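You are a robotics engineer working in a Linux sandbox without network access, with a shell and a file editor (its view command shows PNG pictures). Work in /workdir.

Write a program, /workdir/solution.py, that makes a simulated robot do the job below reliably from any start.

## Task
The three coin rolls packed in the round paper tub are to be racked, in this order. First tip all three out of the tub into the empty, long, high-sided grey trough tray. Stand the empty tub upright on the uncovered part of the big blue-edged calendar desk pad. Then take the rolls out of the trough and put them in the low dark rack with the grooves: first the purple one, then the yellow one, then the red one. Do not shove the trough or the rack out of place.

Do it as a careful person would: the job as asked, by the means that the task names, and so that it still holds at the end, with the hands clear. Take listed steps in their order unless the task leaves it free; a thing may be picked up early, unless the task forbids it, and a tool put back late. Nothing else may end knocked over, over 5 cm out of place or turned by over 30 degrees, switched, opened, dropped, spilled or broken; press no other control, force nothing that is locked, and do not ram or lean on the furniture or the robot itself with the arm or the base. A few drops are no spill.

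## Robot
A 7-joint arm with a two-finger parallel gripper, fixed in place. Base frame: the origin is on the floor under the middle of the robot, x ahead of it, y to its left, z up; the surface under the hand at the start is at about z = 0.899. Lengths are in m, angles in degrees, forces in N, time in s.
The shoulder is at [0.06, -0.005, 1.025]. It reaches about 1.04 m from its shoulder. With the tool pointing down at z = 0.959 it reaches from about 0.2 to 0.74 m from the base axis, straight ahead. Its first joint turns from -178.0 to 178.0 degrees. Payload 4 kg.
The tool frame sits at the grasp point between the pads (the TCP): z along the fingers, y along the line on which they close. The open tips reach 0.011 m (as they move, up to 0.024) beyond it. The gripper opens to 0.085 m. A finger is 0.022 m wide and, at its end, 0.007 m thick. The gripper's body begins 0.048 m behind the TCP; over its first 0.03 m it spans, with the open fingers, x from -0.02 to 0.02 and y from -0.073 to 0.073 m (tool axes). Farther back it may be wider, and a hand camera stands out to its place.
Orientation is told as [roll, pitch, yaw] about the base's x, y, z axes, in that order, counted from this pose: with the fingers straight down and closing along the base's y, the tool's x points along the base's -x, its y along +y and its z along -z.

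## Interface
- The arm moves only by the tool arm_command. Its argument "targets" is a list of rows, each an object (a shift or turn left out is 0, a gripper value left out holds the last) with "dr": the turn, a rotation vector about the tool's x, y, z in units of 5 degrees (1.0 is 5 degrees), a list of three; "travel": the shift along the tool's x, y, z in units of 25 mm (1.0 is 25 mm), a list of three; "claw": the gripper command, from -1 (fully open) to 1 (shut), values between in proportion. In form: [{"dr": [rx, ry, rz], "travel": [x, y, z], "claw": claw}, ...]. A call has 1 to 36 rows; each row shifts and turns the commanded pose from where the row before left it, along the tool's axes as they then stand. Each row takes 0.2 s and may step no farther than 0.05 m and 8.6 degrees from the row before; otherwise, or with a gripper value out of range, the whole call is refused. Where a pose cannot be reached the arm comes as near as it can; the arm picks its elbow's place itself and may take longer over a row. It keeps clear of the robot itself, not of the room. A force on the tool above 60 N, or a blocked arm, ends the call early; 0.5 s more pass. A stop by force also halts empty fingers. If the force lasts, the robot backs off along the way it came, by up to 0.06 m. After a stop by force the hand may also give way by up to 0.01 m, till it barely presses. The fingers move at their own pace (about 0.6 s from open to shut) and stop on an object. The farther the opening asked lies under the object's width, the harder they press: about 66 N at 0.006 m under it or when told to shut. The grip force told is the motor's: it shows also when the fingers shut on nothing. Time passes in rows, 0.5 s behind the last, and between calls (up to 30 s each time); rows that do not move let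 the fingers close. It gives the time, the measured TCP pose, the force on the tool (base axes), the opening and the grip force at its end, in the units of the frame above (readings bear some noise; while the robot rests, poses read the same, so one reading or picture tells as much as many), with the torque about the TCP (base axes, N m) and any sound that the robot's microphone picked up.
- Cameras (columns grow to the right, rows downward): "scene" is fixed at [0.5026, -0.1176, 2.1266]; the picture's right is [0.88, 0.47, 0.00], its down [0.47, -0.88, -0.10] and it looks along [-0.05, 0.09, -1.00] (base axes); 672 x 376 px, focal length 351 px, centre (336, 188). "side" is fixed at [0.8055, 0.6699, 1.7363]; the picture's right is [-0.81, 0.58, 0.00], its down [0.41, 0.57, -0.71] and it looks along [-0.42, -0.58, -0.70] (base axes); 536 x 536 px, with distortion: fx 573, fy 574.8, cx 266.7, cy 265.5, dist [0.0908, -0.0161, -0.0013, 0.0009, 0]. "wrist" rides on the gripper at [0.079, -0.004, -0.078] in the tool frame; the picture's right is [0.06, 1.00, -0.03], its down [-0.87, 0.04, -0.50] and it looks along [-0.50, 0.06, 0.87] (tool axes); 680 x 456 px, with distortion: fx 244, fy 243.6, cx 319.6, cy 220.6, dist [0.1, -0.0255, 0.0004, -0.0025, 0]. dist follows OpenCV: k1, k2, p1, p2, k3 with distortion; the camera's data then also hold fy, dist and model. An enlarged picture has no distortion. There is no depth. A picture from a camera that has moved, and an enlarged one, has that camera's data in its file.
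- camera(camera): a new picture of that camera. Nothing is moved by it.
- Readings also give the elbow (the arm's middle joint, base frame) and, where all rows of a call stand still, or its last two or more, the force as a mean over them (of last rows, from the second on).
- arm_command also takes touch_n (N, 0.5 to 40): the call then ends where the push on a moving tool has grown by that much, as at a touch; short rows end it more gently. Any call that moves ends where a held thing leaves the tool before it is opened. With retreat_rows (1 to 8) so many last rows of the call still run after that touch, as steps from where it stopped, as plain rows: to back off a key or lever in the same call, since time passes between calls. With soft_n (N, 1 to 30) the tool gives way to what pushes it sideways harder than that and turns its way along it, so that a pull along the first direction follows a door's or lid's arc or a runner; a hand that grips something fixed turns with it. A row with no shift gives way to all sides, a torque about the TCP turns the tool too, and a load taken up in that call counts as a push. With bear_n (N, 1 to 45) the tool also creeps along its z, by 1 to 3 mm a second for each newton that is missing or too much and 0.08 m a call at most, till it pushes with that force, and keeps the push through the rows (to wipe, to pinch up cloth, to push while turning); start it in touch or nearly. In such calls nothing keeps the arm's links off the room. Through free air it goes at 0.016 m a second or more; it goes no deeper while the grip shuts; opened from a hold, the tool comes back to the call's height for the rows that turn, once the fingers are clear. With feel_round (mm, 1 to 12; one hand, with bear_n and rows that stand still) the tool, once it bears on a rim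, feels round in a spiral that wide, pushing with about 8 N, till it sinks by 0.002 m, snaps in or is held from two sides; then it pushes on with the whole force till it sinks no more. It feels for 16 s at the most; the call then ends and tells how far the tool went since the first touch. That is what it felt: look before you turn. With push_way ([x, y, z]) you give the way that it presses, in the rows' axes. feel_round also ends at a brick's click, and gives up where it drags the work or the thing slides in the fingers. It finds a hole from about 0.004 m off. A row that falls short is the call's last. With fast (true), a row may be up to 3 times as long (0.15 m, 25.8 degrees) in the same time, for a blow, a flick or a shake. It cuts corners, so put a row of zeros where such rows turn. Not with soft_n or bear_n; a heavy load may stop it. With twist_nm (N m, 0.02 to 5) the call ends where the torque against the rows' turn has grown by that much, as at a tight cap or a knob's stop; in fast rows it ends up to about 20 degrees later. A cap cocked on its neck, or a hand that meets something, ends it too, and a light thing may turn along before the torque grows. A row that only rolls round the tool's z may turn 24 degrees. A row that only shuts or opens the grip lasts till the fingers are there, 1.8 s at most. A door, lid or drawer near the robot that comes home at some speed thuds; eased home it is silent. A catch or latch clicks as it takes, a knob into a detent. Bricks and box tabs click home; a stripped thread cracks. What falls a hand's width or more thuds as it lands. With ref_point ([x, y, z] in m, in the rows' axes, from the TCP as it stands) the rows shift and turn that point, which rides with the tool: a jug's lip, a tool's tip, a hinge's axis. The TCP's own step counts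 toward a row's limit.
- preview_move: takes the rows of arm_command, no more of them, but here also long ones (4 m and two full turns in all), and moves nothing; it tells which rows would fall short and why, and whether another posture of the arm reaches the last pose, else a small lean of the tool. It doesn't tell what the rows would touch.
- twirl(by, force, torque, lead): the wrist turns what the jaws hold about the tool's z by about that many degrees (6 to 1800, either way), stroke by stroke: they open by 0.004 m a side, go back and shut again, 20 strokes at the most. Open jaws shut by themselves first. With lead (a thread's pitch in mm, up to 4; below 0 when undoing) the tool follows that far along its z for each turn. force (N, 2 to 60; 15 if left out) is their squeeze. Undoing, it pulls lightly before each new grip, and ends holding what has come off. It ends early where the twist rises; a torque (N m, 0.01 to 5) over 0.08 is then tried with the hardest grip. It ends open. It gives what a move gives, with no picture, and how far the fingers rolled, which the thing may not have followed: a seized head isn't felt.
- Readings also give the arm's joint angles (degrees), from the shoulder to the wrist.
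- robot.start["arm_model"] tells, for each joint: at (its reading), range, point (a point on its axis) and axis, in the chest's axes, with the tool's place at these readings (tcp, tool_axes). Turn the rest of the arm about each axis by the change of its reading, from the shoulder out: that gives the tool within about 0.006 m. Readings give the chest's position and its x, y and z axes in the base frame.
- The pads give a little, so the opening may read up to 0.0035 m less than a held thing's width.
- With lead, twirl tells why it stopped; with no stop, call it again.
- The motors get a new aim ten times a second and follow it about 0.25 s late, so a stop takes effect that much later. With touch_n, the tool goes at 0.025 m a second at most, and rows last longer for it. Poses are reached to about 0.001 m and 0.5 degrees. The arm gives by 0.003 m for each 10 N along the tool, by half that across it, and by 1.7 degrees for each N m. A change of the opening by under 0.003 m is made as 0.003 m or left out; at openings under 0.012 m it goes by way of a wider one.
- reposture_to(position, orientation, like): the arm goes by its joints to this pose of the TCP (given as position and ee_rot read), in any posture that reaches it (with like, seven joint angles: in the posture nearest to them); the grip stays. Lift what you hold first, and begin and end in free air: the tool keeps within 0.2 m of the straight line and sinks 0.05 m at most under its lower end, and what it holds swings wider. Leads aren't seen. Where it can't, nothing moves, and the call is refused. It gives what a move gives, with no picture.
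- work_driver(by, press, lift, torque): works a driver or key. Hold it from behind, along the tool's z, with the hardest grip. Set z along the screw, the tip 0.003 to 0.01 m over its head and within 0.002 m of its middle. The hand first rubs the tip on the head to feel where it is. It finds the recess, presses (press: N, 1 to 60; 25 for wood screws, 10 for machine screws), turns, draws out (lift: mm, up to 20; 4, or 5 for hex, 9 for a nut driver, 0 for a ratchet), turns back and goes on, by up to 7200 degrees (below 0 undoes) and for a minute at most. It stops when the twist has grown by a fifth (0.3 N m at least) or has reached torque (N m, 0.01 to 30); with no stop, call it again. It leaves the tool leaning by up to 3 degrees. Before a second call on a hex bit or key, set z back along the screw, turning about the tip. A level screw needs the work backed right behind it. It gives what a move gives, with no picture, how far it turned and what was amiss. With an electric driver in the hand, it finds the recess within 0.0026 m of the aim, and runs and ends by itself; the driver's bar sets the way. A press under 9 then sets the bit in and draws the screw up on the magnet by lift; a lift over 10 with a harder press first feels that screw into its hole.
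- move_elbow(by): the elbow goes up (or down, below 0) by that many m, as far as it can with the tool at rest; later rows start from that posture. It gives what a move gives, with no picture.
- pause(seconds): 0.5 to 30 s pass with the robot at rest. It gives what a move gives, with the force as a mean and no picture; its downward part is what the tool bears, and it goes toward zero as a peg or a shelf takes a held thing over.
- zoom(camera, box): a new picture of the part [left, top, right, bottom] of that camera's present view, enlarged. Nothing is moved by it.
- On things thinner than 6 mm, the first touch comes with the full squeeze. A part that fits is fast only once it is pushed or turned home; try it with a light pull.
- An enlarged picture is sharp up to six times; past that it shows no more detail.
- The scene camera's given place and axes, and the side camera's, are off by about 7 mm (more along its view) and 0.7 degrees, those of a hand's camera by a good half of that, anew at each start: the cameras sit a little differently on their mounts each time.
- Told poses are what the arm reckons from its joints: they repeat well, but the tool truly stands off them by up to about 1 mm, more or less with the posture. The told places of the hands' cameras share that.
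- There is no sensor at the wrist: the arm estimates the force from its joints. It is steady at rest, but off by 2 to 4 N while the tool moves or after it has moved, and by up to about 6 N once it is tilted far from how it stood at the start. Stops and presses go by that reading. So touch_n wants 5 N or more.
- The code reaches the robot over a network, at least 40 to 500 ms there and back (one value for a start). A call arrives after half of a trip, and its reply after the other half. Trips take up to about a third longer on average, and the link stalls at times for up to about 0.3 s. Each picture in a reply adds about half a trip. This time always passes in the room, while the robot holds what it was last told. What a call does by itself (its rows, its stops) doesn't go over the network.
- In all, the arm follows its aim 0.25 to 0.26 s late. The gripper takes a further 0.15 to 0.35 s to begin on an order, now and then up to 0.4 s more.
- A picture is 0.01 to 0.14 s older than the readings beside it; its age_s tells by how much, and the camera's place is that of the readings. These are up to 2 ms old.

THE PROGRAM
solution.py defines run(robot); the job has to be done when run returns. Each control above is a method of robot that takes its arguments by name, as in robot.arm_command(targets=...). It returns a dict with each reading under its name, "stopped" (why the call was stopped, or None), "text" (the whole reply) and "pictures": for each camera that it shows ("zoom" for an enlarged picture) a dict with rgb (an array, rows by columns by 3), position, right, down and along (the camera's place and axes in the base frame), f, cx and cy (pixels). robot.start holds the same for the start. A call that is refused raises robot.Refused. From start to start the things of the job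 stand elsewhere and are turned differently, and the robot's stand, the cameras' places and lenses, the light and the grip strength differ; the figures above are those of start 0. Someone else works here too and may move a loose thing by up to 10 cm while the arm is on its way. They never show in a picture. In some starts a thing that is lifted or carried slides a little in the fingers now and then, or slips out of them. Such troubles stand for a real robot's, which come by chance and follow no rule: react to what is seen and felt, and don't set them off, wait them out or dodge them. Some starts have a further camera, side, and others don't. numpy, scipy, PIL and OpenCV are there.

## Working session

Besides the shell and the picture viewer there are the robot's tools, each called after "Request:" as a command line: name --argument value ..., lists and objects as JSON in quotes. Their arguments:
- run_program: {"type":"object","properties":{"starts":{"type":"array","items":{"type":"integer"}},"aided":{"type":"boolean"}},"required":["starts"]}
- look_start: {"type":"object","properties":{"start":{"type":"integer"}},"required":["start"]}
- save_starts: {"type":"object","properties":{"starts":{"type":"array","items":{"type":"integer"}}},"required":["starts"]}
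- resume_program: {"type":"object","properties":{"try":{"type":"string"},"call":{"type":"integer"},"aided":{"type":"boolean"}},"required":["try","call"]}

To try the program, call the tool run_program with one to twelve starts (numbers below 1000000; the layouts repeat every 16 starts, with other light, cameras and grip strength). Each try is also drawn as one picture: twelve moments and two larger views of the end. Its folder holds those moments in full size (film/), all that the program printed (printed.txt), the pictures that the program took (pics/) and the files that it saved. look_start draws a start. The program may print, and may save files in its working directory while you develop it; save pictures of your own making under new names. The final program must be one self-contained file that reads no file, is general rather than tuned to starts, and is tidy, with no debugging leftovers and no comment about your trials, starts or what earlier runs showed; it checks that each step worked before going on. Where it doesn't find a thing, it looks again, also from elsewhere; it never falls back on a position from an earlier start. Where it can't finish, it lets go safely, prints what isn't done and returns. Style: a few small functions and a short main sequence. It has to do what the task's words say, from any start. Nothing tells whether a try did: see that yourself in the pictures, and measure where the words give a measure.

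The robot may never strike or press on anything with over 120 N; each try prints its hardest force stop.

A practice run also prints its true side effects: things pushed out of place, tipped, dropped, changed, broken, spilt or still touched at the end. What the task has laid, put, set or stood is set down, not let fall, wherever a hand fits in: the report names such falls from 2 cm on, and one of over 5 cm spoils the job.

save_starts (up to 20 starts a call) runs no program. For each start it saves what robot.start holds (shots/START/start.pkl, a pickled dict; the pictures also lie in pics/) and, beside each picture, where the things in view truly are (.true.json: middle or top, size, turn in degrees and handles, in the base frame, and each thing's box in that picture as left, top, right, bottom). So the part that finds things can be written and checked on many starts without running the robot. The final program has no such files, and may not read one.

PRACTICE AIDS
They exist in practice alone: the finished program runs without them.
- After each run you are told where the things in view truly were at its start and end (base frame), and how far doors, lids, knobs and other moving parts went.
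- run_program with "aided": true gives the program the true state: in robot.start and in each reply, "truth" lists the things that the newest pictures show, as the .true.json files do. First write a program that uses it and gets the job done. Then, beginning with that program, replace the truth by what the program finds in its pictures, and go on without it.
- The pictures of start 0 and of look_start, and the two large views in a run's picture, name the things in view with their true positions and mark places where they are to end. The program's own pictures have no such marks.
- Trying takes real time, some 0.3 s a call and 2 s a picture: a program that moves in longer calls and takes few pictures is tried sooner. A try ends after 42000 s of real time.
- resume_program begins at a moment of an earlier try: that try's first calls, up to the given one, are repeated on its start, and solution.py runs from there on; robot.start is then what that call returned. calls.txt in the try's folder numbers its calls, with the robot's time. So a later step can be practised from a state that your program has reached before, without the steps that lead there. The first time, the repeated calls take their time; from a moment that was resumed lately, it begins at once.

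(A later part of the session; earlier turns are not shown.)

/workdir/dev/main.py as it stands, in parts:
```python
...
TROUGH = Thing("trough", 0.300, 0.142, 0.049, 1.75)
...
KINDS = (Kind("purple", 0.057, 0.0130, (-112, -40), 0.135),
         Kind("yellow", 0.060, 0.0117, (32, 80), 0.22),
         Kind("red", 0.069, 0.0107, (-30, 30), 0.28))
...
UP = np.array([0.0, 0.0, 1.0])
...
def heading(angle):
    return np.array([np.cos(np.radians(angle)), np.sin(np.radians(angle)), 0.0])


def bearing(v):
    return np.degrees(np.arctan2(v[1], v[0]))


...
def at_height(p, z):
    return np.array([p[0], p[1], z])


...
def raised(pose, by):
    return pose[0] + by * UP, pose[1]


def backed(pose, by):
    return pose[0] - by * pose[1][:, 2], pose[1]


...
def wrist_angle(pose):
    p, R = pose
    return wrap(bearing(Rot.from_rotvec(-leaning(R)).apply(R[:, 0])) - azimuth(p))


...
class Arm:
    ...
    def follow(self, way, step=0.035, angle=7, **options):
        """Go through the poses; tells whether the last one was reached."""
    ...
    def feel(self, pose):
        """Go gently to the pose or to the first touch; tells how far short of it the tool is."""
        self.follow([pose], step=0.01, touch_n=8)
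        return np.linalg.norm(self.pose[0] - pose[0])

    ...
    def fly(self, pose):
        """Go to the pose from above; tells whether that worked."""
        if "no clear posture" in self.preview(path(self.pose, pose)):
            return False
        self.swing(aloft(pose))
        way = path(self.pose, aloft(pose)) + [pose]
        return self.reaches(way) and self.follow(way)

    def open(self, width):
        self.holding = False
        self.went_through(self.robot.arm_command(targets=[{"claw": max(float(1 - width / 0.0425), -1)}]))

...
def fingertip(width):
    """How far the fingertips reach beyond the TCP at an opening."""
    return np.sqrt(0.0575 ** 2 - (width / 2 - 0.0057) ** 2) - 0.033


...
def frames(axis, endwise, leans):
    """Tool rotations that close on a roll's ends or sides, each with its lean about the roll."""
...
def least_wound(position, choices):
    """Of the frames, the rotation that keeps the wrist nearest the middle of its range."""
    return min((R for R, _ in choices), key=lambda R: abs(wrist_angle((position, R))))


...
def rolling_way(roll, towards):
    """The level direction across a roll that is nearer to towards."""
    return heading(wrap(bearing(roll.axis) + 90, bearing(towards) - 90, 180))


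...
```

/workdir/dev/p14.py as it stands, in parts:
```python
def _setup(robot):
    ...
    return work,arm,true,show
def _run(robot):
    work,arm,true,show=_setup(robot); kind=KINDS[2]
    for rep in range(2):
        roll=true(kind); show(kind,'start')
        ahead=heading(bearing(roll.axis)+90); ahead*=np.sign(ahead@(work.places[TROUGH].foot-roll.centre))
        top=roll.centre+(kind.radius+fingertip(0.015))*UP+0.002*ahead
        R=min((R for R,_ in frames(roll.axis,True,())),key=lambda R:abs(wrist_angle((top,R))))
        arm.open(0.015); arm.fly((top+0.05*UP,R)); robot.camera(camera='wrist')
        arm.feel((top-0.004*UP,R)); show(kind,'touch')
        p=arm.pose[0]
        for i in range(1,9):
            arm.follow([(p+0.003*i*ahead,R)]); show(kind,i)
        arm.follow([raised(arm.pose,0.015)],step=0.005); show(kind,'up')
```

View /tmp/m.png

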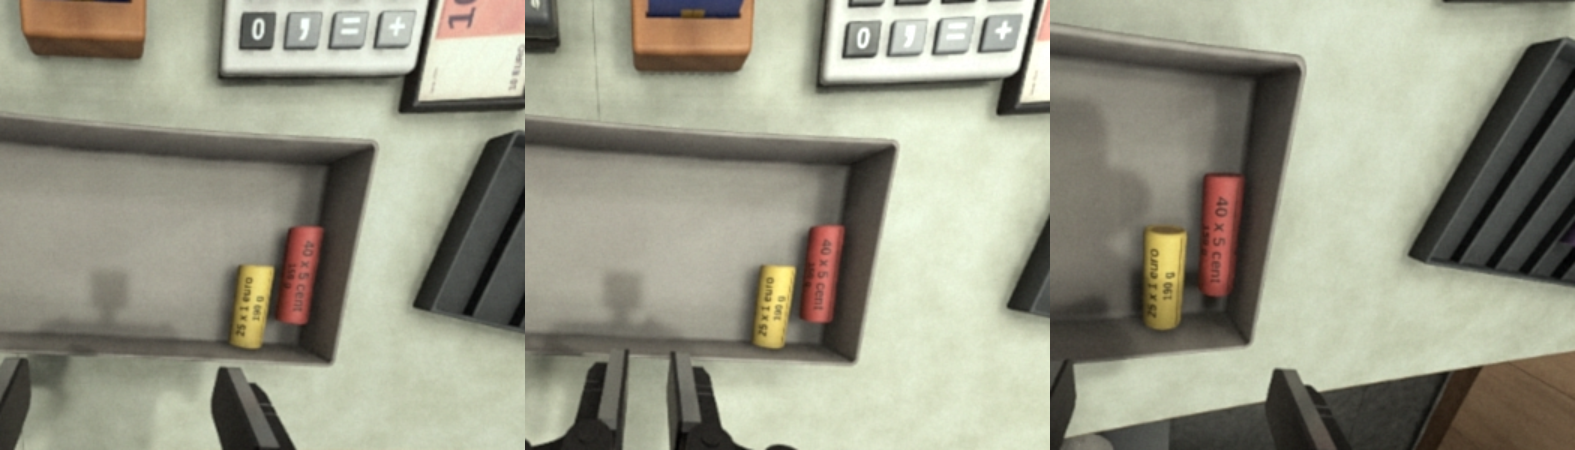

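```bash
cd /workdir && python - <<'E'
s=open('dev/p14.py').read()
s=s[:s.index('def _run')]
open('dev/p14a.py','w').write(s)
E
cat > dev/p16.py <<'E'
def _run(robot):
    work,arm,true,show=_setup(robot); kind=KINDS[1]
    for rep,(w,press) in enumerate([(0.015,0.003),(0.015,0.0015),(0.0,0.003),(0.015,0.003)]):
        roll=true(kind); show(kind,'start %s %s'%(w,press))
        ahead=heading(bearing(roll.axis)+90); ahead*=np.sign(ahead@(work.places[TROUGH].foot-roll.centre))
        top=roll.centre+(kind.radius+fingertip(0.015))*UP+0.002*ahead
        R=min((R for R,_ in frames(roll.axis,True,())),key=lambda R:abs(wrist_angle((top,R))))
        arm.open(w)
        if rep==0: arm.fly((top+0.05*UP,R)); robot.camera(camera='wrist')
        else: arm.follow([(top+0.01*UP,R)])
        arm.feel((top-0.007*UP,R)); show(kind,'touch')
        p=arm.pose[0]-press*UP
        for i in range(0,4):
            arm.follow([(p+0.005*i*ahead,R)]); show(kind,i)
        robot.camera(camera='wrist')
        arm.follow([raised(arm.pose,0.015)],step=0.005); show(kind,'up')
E
cat dev/main.py dev/hooks.py dev/p14a.py dev/p16.py > solution.py
```

```text
(no output)
```

Request:
resume_program --try "054_start45" --call 118 --aided true

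```text
start 45: the program ran to its end; ended at 256 s after 43 calls; force stops 0; side effects: none; picture: runs/055_start45/film.png
truly, at the start (base frame, m): paper tub middle [0.447, 0.193, 0.931], turned -99.0 degrees; narrow tray middle [0.439, -0.038, 0.921], turned 1.0 degrees; desk pad top [0.442, 0.385, 0.899], turned -87.0 degrees; two euro coin roll middle [0.464, 0.191, 0.913], turned 81.0 degrees; coin roll tray middle [0.444, -0.43, 0.905], turned 80.0 degrees; one euro coin roll middle [0.43, 0.196, 0.912], turned 77.0 degrees; five cent coin roll middle [0.445, 0.194, 0.928], turned -100.0 degrees; player card middle [0.581, -0.009, 0.944], turned -87.0 degrees; ok key middle [0.591, 0.108, 0.93], slid to -0.0 (shut 0.0, open 0.002); player card middle [0.617, -0.007, 0.944], turned -87.0 degrees; pay out key middle [0.588, 0.16, 0.93], slid to -0.0 (shut 0.0, open 0.002); plus ten key middle [0.629, 0.11, 0.93], slid to -0.0 (shut 0.0, open 0.002); plus five key middle [0.626, 0.162, 0.93], slid to -0.0 (shut 0.0, open 0.002); player card middle [0.653, -0.005, 0.944], turned -87.0 degrees; zero key middle [0.576, -0.116, 0.916], slid to -0.0 (shut 0.0, open 0.002); one key middle [0.601, -0.114, 0.916], slid to -0.0 (shut 0.0, open 0.002)
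truly, at the end (base frame, m): paper tub middle [0.431, 0.398, 0.934], turned -105.0 degrees; narrow tray middle [0.445, -0.001, 0.921], turned 0.0 degrees; desk pad top [0.442, 0.385, 0.899], turned -87.0 degrees; two euro coin roll middle [0.444, -0.407, 0.914], turned -10.0 degrees; coin roll tray middle [0.444, -0.43, 0.905], turned 80.0 degrees; one euro coin roll middle [0.409, -0.093, 0.912], turned -1.0 degrees; five cent coin roll middle [0.433, -0.135, 0.912], turned 180.0 degrees; zero key middle [0.576, -0.116, 0.916], slid to -0.0 (shut 0.0, open 0.002); comma key middle [0.577, -0.144, 0.916], slid to -0.0 (shut 0.0, open 0.002); player card middle [0.581, -0.009, 0.944], turned -87.0 degrees; equals key middle [0.579, -0.171, 0.916], slid to -0.0 (shut 0.0, open 0.002); one key middle [0.601, -0.114, 0.916], slid to -0.0 (shut 0.0, open 0.002); two key middle [0.603, -0.142, 0.916], slid to -0.0 (shut 0.0, open 0.002); plus key middle [0.581, -0.199, 0.916], slid to -0.0 (shut 0.0, open 0.002); three key middle [0.605, -0.17, 0.916], slid to -0.0 (shut 0.0, open 0.002); four key middle [0.627, -0.112, 0.916], slid to -0.0 (shut 0.0, open 0.002)
truly, parts that move: ok key slides from 0 (shut) to 2 (open) mm: -0 at the start, -0 to -0 on the way, -0 at the end; pay out key slides from 0 (shut) to 2 (open) mm: -0 at the start, -0 to -0 on the way, -0 at the end; plus ten key slides from 0 (shut) to 2 (open) mm: -0 at the start, -0 to -0 on the way, -0 at the end; plus five key slides from 0 (shut) to 2 (open) mm: -0 at the start, -0 to -0 on the way, -0 at the end; zero key slides from 0 (shut) to 2 (open) mm: -0 at the start, -0 to -0 on the way, -0 at the end; one key slides from 0 (shut) to 2 (open) mm: -0 at the start, -0 to -0 on the way, -0 at the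 end; comma key slides from 0 (shut) to 2 (open) mm: -0 at the start, -0 to -0 on the way, -0 at the end; equals key slides from 0 (shut) to 2 (open) mm: -0 at the start, -0 to -0 on the way, -0 at the end
```

```bash
cd /workdir && cp dev/main_v10.py solution.py; grep " P \|CRASH" runs/055*/log.txt | cut -c9-200
```

```text
start 0.015 0.003 trough [440, -39] roll [-99, 35] 89 spin 122 tcp [ -3.2  52.4 168.8] F [0.5, -0.7, 0.0] w 0.0676 g 0.1
touch trough [440, -39] roll [-99, 35] 89 spin 120 tcp [-96.1  34.3  52.2] F [-0.6, 0.3, -1.1] w 0.0151 g 0.1
0 trough [440, -39] roll [-99, 34] 89 spin 120 tcp [-96.2  34.1  52.1] F [0.1, -1.3, 3.3] w 0.0151 g 0.5
1 trough [440, -35] roll [-99, 34] 89 spin 120 tcp [-96.5  33.7  52.1] F [-0.2, -4.3, 4.9] w 0.0155 g 1.3
2 trough [441, -30] roll [-99, 35] 89 spin 120 tcp [-96.2  34.8  52. ] F [0.0, -3.7, 5.7] w 0.0151 g 0.1
3 trough [441, -26] roll [-99, 35] 89 spin 120 tcp [-95.9  35.   52.2] F [-0.6, -5.5, 6.1] w 0.0151 g 0.0
up trough [441, -26] roll [-99, 35] 89 spin 120 tcp [-94.3  35.2  64.4] F [1.3, -2.3, -2.0] w 0.0151 g 0.1
start 0.015 0.0015 trough [441, -26] roll [-99, 35] 89 spin 120 tcp [-94.3  35.2  64.4] F [1.3, -2.3, -2.0] w 0.0151 g 0.1
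touch trough [441, -26] roll [-99, 35] 89 spin 120 tcp [-97.3  35.1  52.3] F [0.4, -0.6, 1.7] w 0.0151 g 0.0
0 trough [441, -26] roll [-99, 35] 89 spin 120 tcp [-97.4  34.8  52.2] F [-1.2, -1.8, 6.5] w 0.0155 g 0.9
1 trough [441, -26] roll [-96, 35] 89 spin 109 tcp [-92.8  34.9  53.1] F [1.1, -3.5, 7.4] w 0.0155 g 0.4
2 trough [441, -26] roll [-93, 35] 89 spin 94 tcp [-86.3  34.7  52.4] F [-0.5, 0.1, 5.4] w 0.0151 g 0.0
3 trough [441, -25] roll [-92, 35] 89 spin 87 tcp [-84.   34.5  52.5] F [1.2, -2.0, 4.7] w 0.0151 g 0.8
up trough [441, -25] roll [-93, 35] 89 spin 92 tcp [-83.   35.1  65.8] F [-1.1, -2.3, -3.0] w 0.0151 g 0.0
start 0.0 0.003 trough [441, -25] roll [-93, 35] 89 spin 92 tcp [-83.   35.1  65.8] F [-1.1, -2.3, -3.0] w 0.0151 g 0.0
touch trough [442, -25] roll [-93, 35] 89 spin 90 tcp [-90.5  35.8  51.8] F [1.5, -0.9, 1.9] w 0.0 g 19.0
0 trough [442, -25] roll [-93, 35] 89 spin 90 tcp [-90.6  35.6  51.7] F [1.0, 0.0, 6.6] w 0.0 g 16.2
1 trough [443, -22] roll [-92, 36] 89 spin 89 tcp [-89.8  36.1  51.8] F [0.4, -3.0, 5.9] w 0.0 g 16.4
2 trough [443, -18] roll [-93, 35] 89 spin 89 tcp [-89.3  36.2  51.7] F [0.1, -4.5, 5.0] w 0.0 g 16.2
3 trough [443, -14] roll [-93, 35] 89 spin 89 tcp [-87.9  35.8  51.5] F [-0.2, -3.5, 6.8] w 0.0 g 16.0
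up trough [443, -14] roll [-93, 35] 89 spin 90 tcp [-87.1  36.2  64.2] F [0.4, -0.1, -2.0] w 0.0 g 19.3
start 0.015 0.003 trough [443, -14] roll [-93, 35] 89 spin 90 tcp [-87.1  36.2  64.2] F [0.4, -0.1, -2.0] w 0.0 g 19.3
touch trough [444, -14] roll [-93, 36] 89 spin 90 tcp [-91.4  36.5  52.1] F [-0.3, 0.3, 3.1] w 0.0147 g 0.1
0 trough [444, -14] roll [-93, 36] 89 spin 90 tcp [-91.6  36.   52. ] F [-0.9, 0.8, 7.2] w 0.0151 g 0.7
1 trough [445, -11] roll [-92, 36] 89 spin 90 tcp [-90.6  36.   52.2] F [0.1, -3.5, 7.1] w 0.0151 g 0.0
2 trough [445, -6] roll [-93, 36] 89 spin 89 tcp [-91.3  35.9  52.2] F [-1.8, -3.6, 6.0] w 0.0151 g 0.4
3 trough [445, -2] roll [-92, 36] 89 spin 89 tcp [-90.2  36.   52.2] F [-0.4, -4.6, 6.4] w 0.0151 g 0.5
up trough [445, -1] roll [-92, 36] 89 spin 90 tcp [-89.   37.   64.2] F [0.8, -1.2, -1.3] w 0.0147 g 0.0
```

```bash
cd /workdir
cat > dev/p17.py <<'E'
def _run(robot):
    work,arm,true,show=_setup(robot); kind=KINDS[2]
    for rep,(d,under) in enumerate([(-0.004,0.002),(-0.003,0.002),(-0.002,0.002),(-0.001,0.002),(-0.003,0.0035),(-0.002,0.0035),(-0.001,0.0035),(-0.002,0.02)]):
        roll=true(kind); show(kind,'START %s %s'%(d,under))
        ahead=rolling_way(roll,work.places[TROUGH].foot-roll.centre)
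        R=least_wound(roll.centre,[(R,l) for R,l in frames(roll.axis,False,(44,)) if R[:,2]@ahead<-.3])
        pose=(roll.centre-(fingertip(.0214)-d)*R[:,2],R)
        arm.open(0.0244)
        if rep==0: arm.fly(backed(pose,0.06)); robot.camera(camera='wrist')
        else: arm.follow([backed(pose,0.02)])
        arm.feel(pose); arm.follow([pose]); show(kind,'in')
        arm.open(0.0214-under); show(kind,'closed')
        arm.follow([(pose[0]+0.004*UP+0.002*ahead,R),(pose[0]+0.004*UP+0.015*ahead,R)],step=0.008); show(kind,'carried')
        arm.follow([(pose[0]+0.003*UP,R),pose],step=0.008)
        arm.open(0.0254); arm.follow([backed(pose,0.02)])
E
cat > dev/p18.py <<'E'
def _run(robot):
    work,arm,true,show=_setup(robot); kind=KINDS[1]
    for rep,(press) in enumerate([0.002,0.003,0.004]):
        roll=true(kind); show(kind,'START %s'%(press))
        ahead=rolling_way(roll,work.places[TROUGH].foot-roll.centre)
        top=roll.centre+(kind.radius+fingertip(0.015))*UP+0.002*ahead
        R=least_wound(top,frames(roll.axis,True,()))
        arm.open(0.015)
        if rep==0: arm.fly((top+0.05*UP,R)); robot.camera(camera='wrist')
        else: arm.follow([(top+0.01*UP,R)])
        arm.feel((top-0.007*UP,R)); show(kind,'touch')
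        p=at_height(top,arm.pose[0][2])
        for i in range(4):
            arm.follow([(p+(0.005*i+x)*ahead+z*UP,R) for x,z in ((0,.004),(0,.001),(.008,-press),(.016,.001),(.016,.004))],step=0.003); show(kind,i)
        arm.follow([raised(arm.pose,0.01)],step=0.005)
E
cat dev/main.py dev/hooks.py dev/p14a.py dev/p17.py > solution.py
```

```text
(no output)
```

Request:
resume_program --try "049_start310001" --call 223 --aided true

```text
start 310001: the program ran to its end; ended at 401 s after 79 calls; force stops 0; side effects: one euro coin roll was let fall 4 cm into its place; picture: runs/056_start310001/film.png
truly, at the start (base frame, m): paper tub middle [0.531, 0.15, 0.933], turned -77.0 degrees; narrow tray middle [0.468, -0.068, 0.922], turned -7.0 degrees; desk pad top [0.536, 0.336, 0.901], turned -94.0 degrees; two euro coin roll middle [0.545, 0.153, 0.915], turned 103.0 degrees; coin roll tray middle [0.393, -0.59, 0.907], turned 98.0 degrees; one euro coin roll middle [0.518, 0.147, 0.914], turned 103.0 degrees; five cent coin roll middle [0.53, 0.15, 0.933], turned -77.0 degrees; player card middle [0.601, -0.083, 0.946], turned -88.0 degrees; player card middle [0.637, -0.082, 0.946], turned -88.0 degrees; zero key middle [0.599, -0.179, 0.917], slid to -0.0 (shut 0.0, open 0.002); ok key middle [0.646, 0.041, 0.931], slid to -0.0 (shut 0.0, open 0.002); player card middle [0.673, -0.081, 0.946], turned -88.0 degrees; comma key middle [0.597, -0.206, 0.917], slid to -0.0 (shut 0.0, open 0.002); one key middle [0.625, -0.181, 0.917], slid to -0.0 (shut 0.0, open 0.002); equals key middle [0.595, -0.234, 0.917], slid to -0.0 (shut 0.0, open 0.002); pay out key middle [0.65, 0.092, 0.931], slid to -0.0 (shut 0.0, open 0.002)
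truly, at the end (base frame, m): paper tub middle [0.573, 0.361, 0.936], turned -130.0 degrees; narrow tray middle [0.469, -0.099, 0.922], turned -8.0 degrees; desk pad top [0.536, 0.336, 0.901], turned -94.0 degrees; two euro coin roll middle [0.385, -0.574, 0.915], turned 11.0 degrees; coin roll tray middle [0.386, -0.589, 0.907], turned 100.0 degrees; one euro coin roll middle [0.449, -0.117, 0.914], turned -6.0 degrees; five cent coin roll middle [0.423, -0.23, 0.913], turned 172.0 degrees; comma key middle [0.597, -0.206, 0.917], slid to -0.0 (shut 0.0, open 0.002); zero key middle [0.599, -0.179, 0.917], slid to -0.0 (shut 0.0, open 0.002); equals key middle [0.595, -0.234, 0.917], slid to -0.0 (shut 0.0, open 0.002); plus key middle [0.593, -0.262, 0.917], slid to -0.0 (shut 0.0, open 0.002); two key middle [0.623, -0.208, 0.917], slid to -0.0 (shut 0.0, open 0.002); one key middle [0.625, -0.181, 0.917], slid to -0.0 (shut 0.0, open 0.002); player card middle [0.601, -0.083, 0.946], turned -88.0 degrees; three key middle [0.621, -0.236, 0.917], slid to -0.0 (shut 0.0, open 0.002); minus key middle [0.619, -0.264, 0.917], slid to -0.0 (shut 0.0, open 0.002)
truly, parts that move: zero key slides from 0 (shut) to 2 (open) mm: -0 at the start, -0 to -0 on the way, -0 at the end; ok key slides from 0 (shut) to 2 (open) mm: -0 at the start, -0 to -0 on the way, -0 at the end; comma key slides from 0 (shut) to 2 (open) mm: -0 at the start, -0 to -0 on the way, -0 at the end; one key slides from 0 (shut) to 2 (open) mm: -0 at the start, -0 to -0 on the way, -0 at the end; equals key slides from 0 (shut) to 2 (open) mm: -0 at the start, -0 to -0 on the way, -0 at the end; pay out key slides from 0 (shut) to 2 (open) mm: -0 at the start, -0 to -0 on the way, -0 at the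 end; two key slides from 0 (shut) to 2 (open) mm: -0 at the start, -0 to -0 on the way, -0 at the end; plus key slides from 0 (shut) to 2 (open) mm: -0 at the start, -0 to -0 on the way, -0 at the end
```

```bash
cd /workdir && grep " P \|CRASH" runs/056*/log.txt | cut -c9-200; cat dev/main.py dev/hooks.py dev/p14a.py dev/p18.py > solution.py
```

```text
START -0.004 0.002 trough [468, -82] roll [-136, 25] 90 spin 0 tcp [  2.9  47.2 165.7] F [-1.2, -2.4, -1.6] w 0.0708 g 0.0
in trough [468, -82] roll [-136, 25] 90 spin 0 tcp [-115.6   25.3   40. ] F [-4.6, -2.6, 14.9] w 0.0241 g 0.0
closed trough [469, -82] roll [-136, 26] 90 spin 0 tcp [-116.3   26.5   38.3] F [-1.5, -2.7, 10.4] w 0.0188 g 0.0
carried trough [469, -82] roll [-136, 26] 90 spin 0 tcp [-100.3   26.4   39. ] F [-1.7, -2.4, 3.3] w 0.0188 g 0.0
START -0.003 0.002 trough [469, -82] roll [-136, 26] 90 spin 0 tcp [-100.9   26.2   47.6] F [-0.3, -3.5, -1.7] w 0.0252 g 0.1
in trough [469, -82] roll [-136, 26] 90 spin 0 tcp [-115.2   24.7   40.5] F [0.1, 1.3, 15.8] w 0.0244 g 0.0
closed trough [469, -82] roll [-136, 26] 90 spin 0 tcp [-116.8   24.9   39. ] F [2.5, -1.8, 10.2] w 0.0191 g 0.1
carried trough [468, -82] roll [-136, 25] 90 spin 0 tcp [-101.2   24.5   37.4] F [1.3, 0.8, 13.2] w 0.0191 g 0.1
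START -0.002 0.002 trough [468, -82] roll [-137, 26] 90 spin 0 tcp [-103.9   26.6   41.7] F [0.1, -1.0, -1.7] w 0.0255 g 0.4
in trough [469, -82] roll [-137, 26] 90 spin 0 tcp [-117.7   26.9   39.5] F [-2.6, -0.3, 15.1] w 0.0249 g 0.0
closed trough [469, -83] roll [-136, 27] 90 spin 0 tcp [-116.4   27.1   37.7] F [-1.0, -1.9, 10.7] w 0.0183 g 0.0
carried trough [469, -83] roll [-136, 27] 90 spin 0 tcp [-102.1   27.6   38.8] F [-4.7, 0.4, 19.0] w 0.0183 g 0.0
START -0.001 0.002 trough [469, -83] roll [-137, 26] 90 spin 0 tcp [-104.6   27.3   42.1] F [-0.9, -2.2, 2.2] w 0.0255 g 0.0
in trough [469, -84] roll [-136, 26] 90 spin 0 tcp [-116.7   26.2   38.4] F [-2.4, -0.5, 17.7] w 0.0252 g 0.1
closed trough [469, -85] roll [-136, 26] 90 spin 0 tcp [-116.    26.4   36.5] F [-1.4, -1.0, 13.8] w 0.0188 g 0.1
carried trough [469, -84] roll [-137, 26] 90 spin 0 tcp [-103.9   26.6   39. ] F [-2.6, -5.5, 8.6] w 0.0188 g 0.1
START -0.003 0.0035 trough [469, -84] roll [-137, 26] 90 spin 0 tcp [-102.9   26.2   45.5] F [-1.0, -0.6, -2.3] w 0.0252 g 0.2
in trough [469, -85] roll [-136, 26] 90 spin 0 tcp [-115.6   26.7   33.5] F [-0.2, 2.3, 1.3] w 0.0252 g 0.1
closed trough [469, -85] roll [-136, 26] 90 spin 0 tcp [-116.3   26.8   33.9] F [-1.1, 1.9, 3.1] w 0.0197 g 24.5
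carried trough [469, -85] roll [-120, 28] 90 spin 0 tcp [-100.9   27.1   36.5] F [-3.0, -3.4, -2.4] w 0.0197 g 23.7
START -0.002 0.0035 trough [469, -85] roll [-135, 26] 90 spin 0 tcp [-101.8   27.    47.2] F [-0.8, -1.5, -3.7] w 0.0261 g 0.1
in trough [469, -85] roll [-135, 26] 90 spin 0 tcp [-116.2   26.    33.7] F [-1.4, -0.2, -0.3] w 0.0261 g 0.1
closed trough [469, -85] roll [-135, 26] 90 spin 0 tcp [-116.3   26.1   33.8] F [-1.4, -0.7, -0.7] w 0.0197 g 13.1
carried trough [469, -85] roll [-120, 27] 90 spin 0 tcp [-101.5   26.3   37.6] F [-1.0, -2.2, -2.0] w 0.0197 g 12.8
START -0.001 0.0035 trough [469, -85] roll [-135, 26] 90 spin 0 tcp [-102.    26.3   47.8] F [-1.8, -2.6, -0.9] w 0.0252 g 0.2
in trough [469, -85] roll [-135, 26] 90 spin 0 tcp [-116.5   26.3   33.6] F [-0.1, 0.4, 2.2] w 0.0252 g 0.0
closed trough [469, -85] roll [-135, 27] 90 spin 0 tcp [-117.    26.6   33.7] F [-0.1, -0.8, 2.5] w 0.02 g 24.9
carried trough [469, -85] roll [-120, 27] 90 spin 0 tcp [-101.9   26.3   36.3] F [-1.6, -2.0, -3.3] w 0.02 g 24.2
START -0.002 0.02 trough [469, -85] roll [-136, 26] 90 spin 0 tcp [-102.5   26.6   46.4] F [-0.2, -0.9, -3.1] w 0.0255 g 0.0
in trough [469, -86] roll [-135, 26] 90 spin 0 tcp [-116.6   26.2   34. ] F [-1.6, 0.4, -0.9] w 0.0252 g 0.1
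closed trough [469, -86] roll [-135, 26] 90 spin 1 tcp [-116.4   26.4   34.4] F [-1.9, 0.6, -0.1] w 0.0197 g 87.8
carried trough [470, -98] roll [-136, 28] 90 spin 0 tcp [-94.9  28.8  37.4] F [0.1, -1.2, -1.7] w 0.0 g 61.6
```

Request:
resume_program --try "054_start45" --call 118 --aided true

```text
start 45: the program ran to its end; ended at 275 s after 31 calls; force stops 0; side effects: none; picture: runs/057_start45/film.png
truly, at the start (base frame, m): paper tub middle [0.447, 0.193, 0.931], turned -99.0 degrees; narrow tray middle [0.439, -0.038, 0.921], turned 1.0 degrees; desk pad top [0.442, 0.385, 0.899], turned -87.0 degrees; two euro coin roll middle [0.464, 0.191, 0.913], turned 81.0 degrees; coin roll tray middle [0.444, -0.43, 0.905], turned 80.0 degrees; one euro coin roll middle [0.43, 0.196, 0.912], turned 77.0 degrees; five cent coin roll middle [0.445, 0.194, 0.928], turned -100.0 degrees; player card middle [0.581, -0.009, 0.944], turned -87.0 degrees; ok key middle [0.591, 0.108, 0.93], slid to -0.0 (shut 0.0, open 0.002); player card middle [0.617, -0.007, 0.944], turned -87.0 degrees; pay out key middle [0.588, 0.16, 0.93], slid to -0.0 (shut 0.0, open 0.002); plus ten key middle [0.629, 0.11, 0.93], slid to -0.0 (shut 0.0, open 0.002); plus five key middle [0.626, 0.162, 0.93], slid to -0.0 (shut 0.0, open 0.002); player card middle [0.653, -0.005, 0.944], turned -87.0 degrees; zero key middle [0.576, -0.116, 0.916], slid to -0.0 (shut 0.0, open 0.002); one key middle [0.601, -0.114, 0.916], slid to -0.0 (shut 0.0, open 0.002)
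truly, at the end (base frame, m): paper tub middle [0.431, 0.398, 0.934], turned -105.0 degrees; narrow tray middle [0.444, -0.004, 0.921], turned 0.0 degrees; desk pad top [0.442, 0.385, 0.899], turned -87.0 degrees; two euro coin roll middle [0.444, -0.407, 0.914], turned -10.0 degrees; coin roll tray middle [0.444, -0.43, 0.905], turned 80.0 degrees; one euro coin roll middle [0.409, -0.029, 0.913], turned 0.0 degrees; five cent coin roll middle [0.432, -0.136, 0.912], turned 180.0 degrees; player card middle [0.581, -0.009, 0.944], turned -87.0 degrees; zero key middle [0.576, -0.116, 0.916], slid to -0.0 (shut 0.0, open 0.002); player card middle [0.617, -0.007, 0.944], turned -87.0 degrees; comma key middle [0.577, -0.144, 0.916], slid to -0.0 (shut 0.0, open 0.002); one key middle [0.601, -0.114, 0.916], slid to -0.0 (shut 0.0, open 0.002); equals key middle [0.579, -0.171, 0.916], slid to -0.0 (shut 0.0, open 0.002); ok key middle [0.591, 0.108, 0.93], slid to -0.0 (shut 0.0, open 0.002); two key middle [0.603, -0.142, 0.916], slid to -0.0 (shut 0.0, open 0.002); four key middle [0.627, -0.112, 0.916], slid to -0.0 (shut 0.0, open 0.002)
truly, parts that move: ok key slides from 0 (shut) to 2 (open) mm: -0 at the start, -0 to -0 on the way, -0 at the end; pay out key slides from 0 (shut) to 2 (open) mm: -0 at the start, -0 to -0 on the way, -0 at the end; plus ten key slides from 0 (shut) to 2 (open) mm: -0 at the start, -0 to -0 on the way, -0 at the end; plus five key slides from 0 (shut) to 2 (open) mm: -0 at the start, -0 to -0 on the way, -0 at the end; zero key slides from 0 (shut) to 2 (open) mm: -0 at the start, -0 to -0 on the way, -0 at the end; one key slides from 0 (shut) to 2 (open) mm: -0 at the start, -0 to -0 on the way, -0 at the end; comma key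 slides from 0 (shut) to 2 (open) mm: -0 at the start, -0 to -0 on the way, -0 at the end; equals key slides from 0 (shut) to 2 (open) mm: -0 at the start, -0 to -0 on the way, -0 at the end
```

```bash
cd /workdir && cp dev/main_v10.py solution.py; grep " P \|CRASH" runs/057*/log.txt | cut -c9-120
```

```text
START 0.002 trough [440, -39] roll [-99, 35] 89 spin 122 tcp [ -3.1  52.3 168.8] F [0.5, -0.7, 0.0] w 0.0676 g 0
touch trough [440, -39] roll [-99, 34] 89 spin 120 tcp [-95.9  34.   52.2] F [-0.4, 0.9, 1.5] w 0.0151 g 0.1
0 trough [440, -39] roll [-93, 35] 90 spin 90 tcp [-81.2  35.5  55.8] F [-0.6, -1.6, -1.6] w 0.0151 g 0.1
1 trough [440, -39] roll [-87, 35] 90 spin 60 tcp [-76.   35.5  56.4] F [0.1, -1.9, -1.2] w 0.0151 g 0.1
2 trough [440, -39] roll [-78, 35] 90 spin 30 tcp [-70.5  35.   56.2] F [0.5, -1.5, 0.1] w 0.0151 g 0.0
3 trough [441, -38] roll [-61, 35] 89 spin 34 tcp [-66.3  36.4  56.2] F [1.1, -0.7, -2.3] w 0.0151 g 0.1
START 0.003 trough [441, -38] roll [-61, 35] 89 spin 34 tcp [-66.2  36.7  66. ] F [1.1, -1.2, -1.7] w 0.0151 g 0
touch trough [441, -38] roll [-62, 35] 89 spin 30 tcp [-58.2  35.   52.3] F [2.1, -0.7, 1.9] w 0.0151 g 0.1
0 trough [442, -33] roll [-55, 36] 89 spin 62 tcp [-47.9  36.2  56.8] F [-0.5, -0.7, -1.0] w 0.0151 g 0.1
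1 trough [442, -33] roll [-49, 36] 89 spin 92 tcp [-42.8  36.3  56.4] F [1.5, -0.2, -1.1] w 0.0151 g 0.0
2 trough [442, -29] roll [-48, 36] 89 spin 87 tcp [-41.3  35.7  55.9] F [0.6, -0.4, -1.4] w 0.0151 g 0.1
3 trough [443, -23] roll [-37, 36] 89 spin 137 tcp [-41.7  37.3  55.6] F [0.1, -1.3, -0.8] w 0.0151 g 0.1
START 0.004 trough [443, -23] roll [-37, 36] 89 spin 137 tcp [-41.9  36.8  66.2] F [-0.6, -2.3, -1.3] w 0.0151 g
touch trough [443, -23] roll [-35, 36] 89 spin 149 tcp [-34.3  36.5  52.7] F [0.4, -1.0, 1.6] w 0.0151 g 0.1
0 trough [443, -17] roll [-34, 36] 89 spin 150 tcp [-24.8  36.   56.5] F [-0.4, -1.7, -0.1] w 0.0151 g 0.1
1 trough [444, -12] roll [-32, 36] 90 spin 150 tcp [-24.5  37.3  56.7] F [1.1, -0.5, -0.8] w 0.0151 g 0.1
2 trough [444, -10] roll [-28, 36] 90 spin 169 tcp [-21.6  37.   56.4] F [-0.7, -2.7, -1.1] w 0.0151 g 0.0
3 trough [444, -4] roll [-25, 35] 90 spin 178 tcp [-23.   36.3  57. ] F [-1.1, -1.6, 0.7] w 0.0151 g 0.0
```

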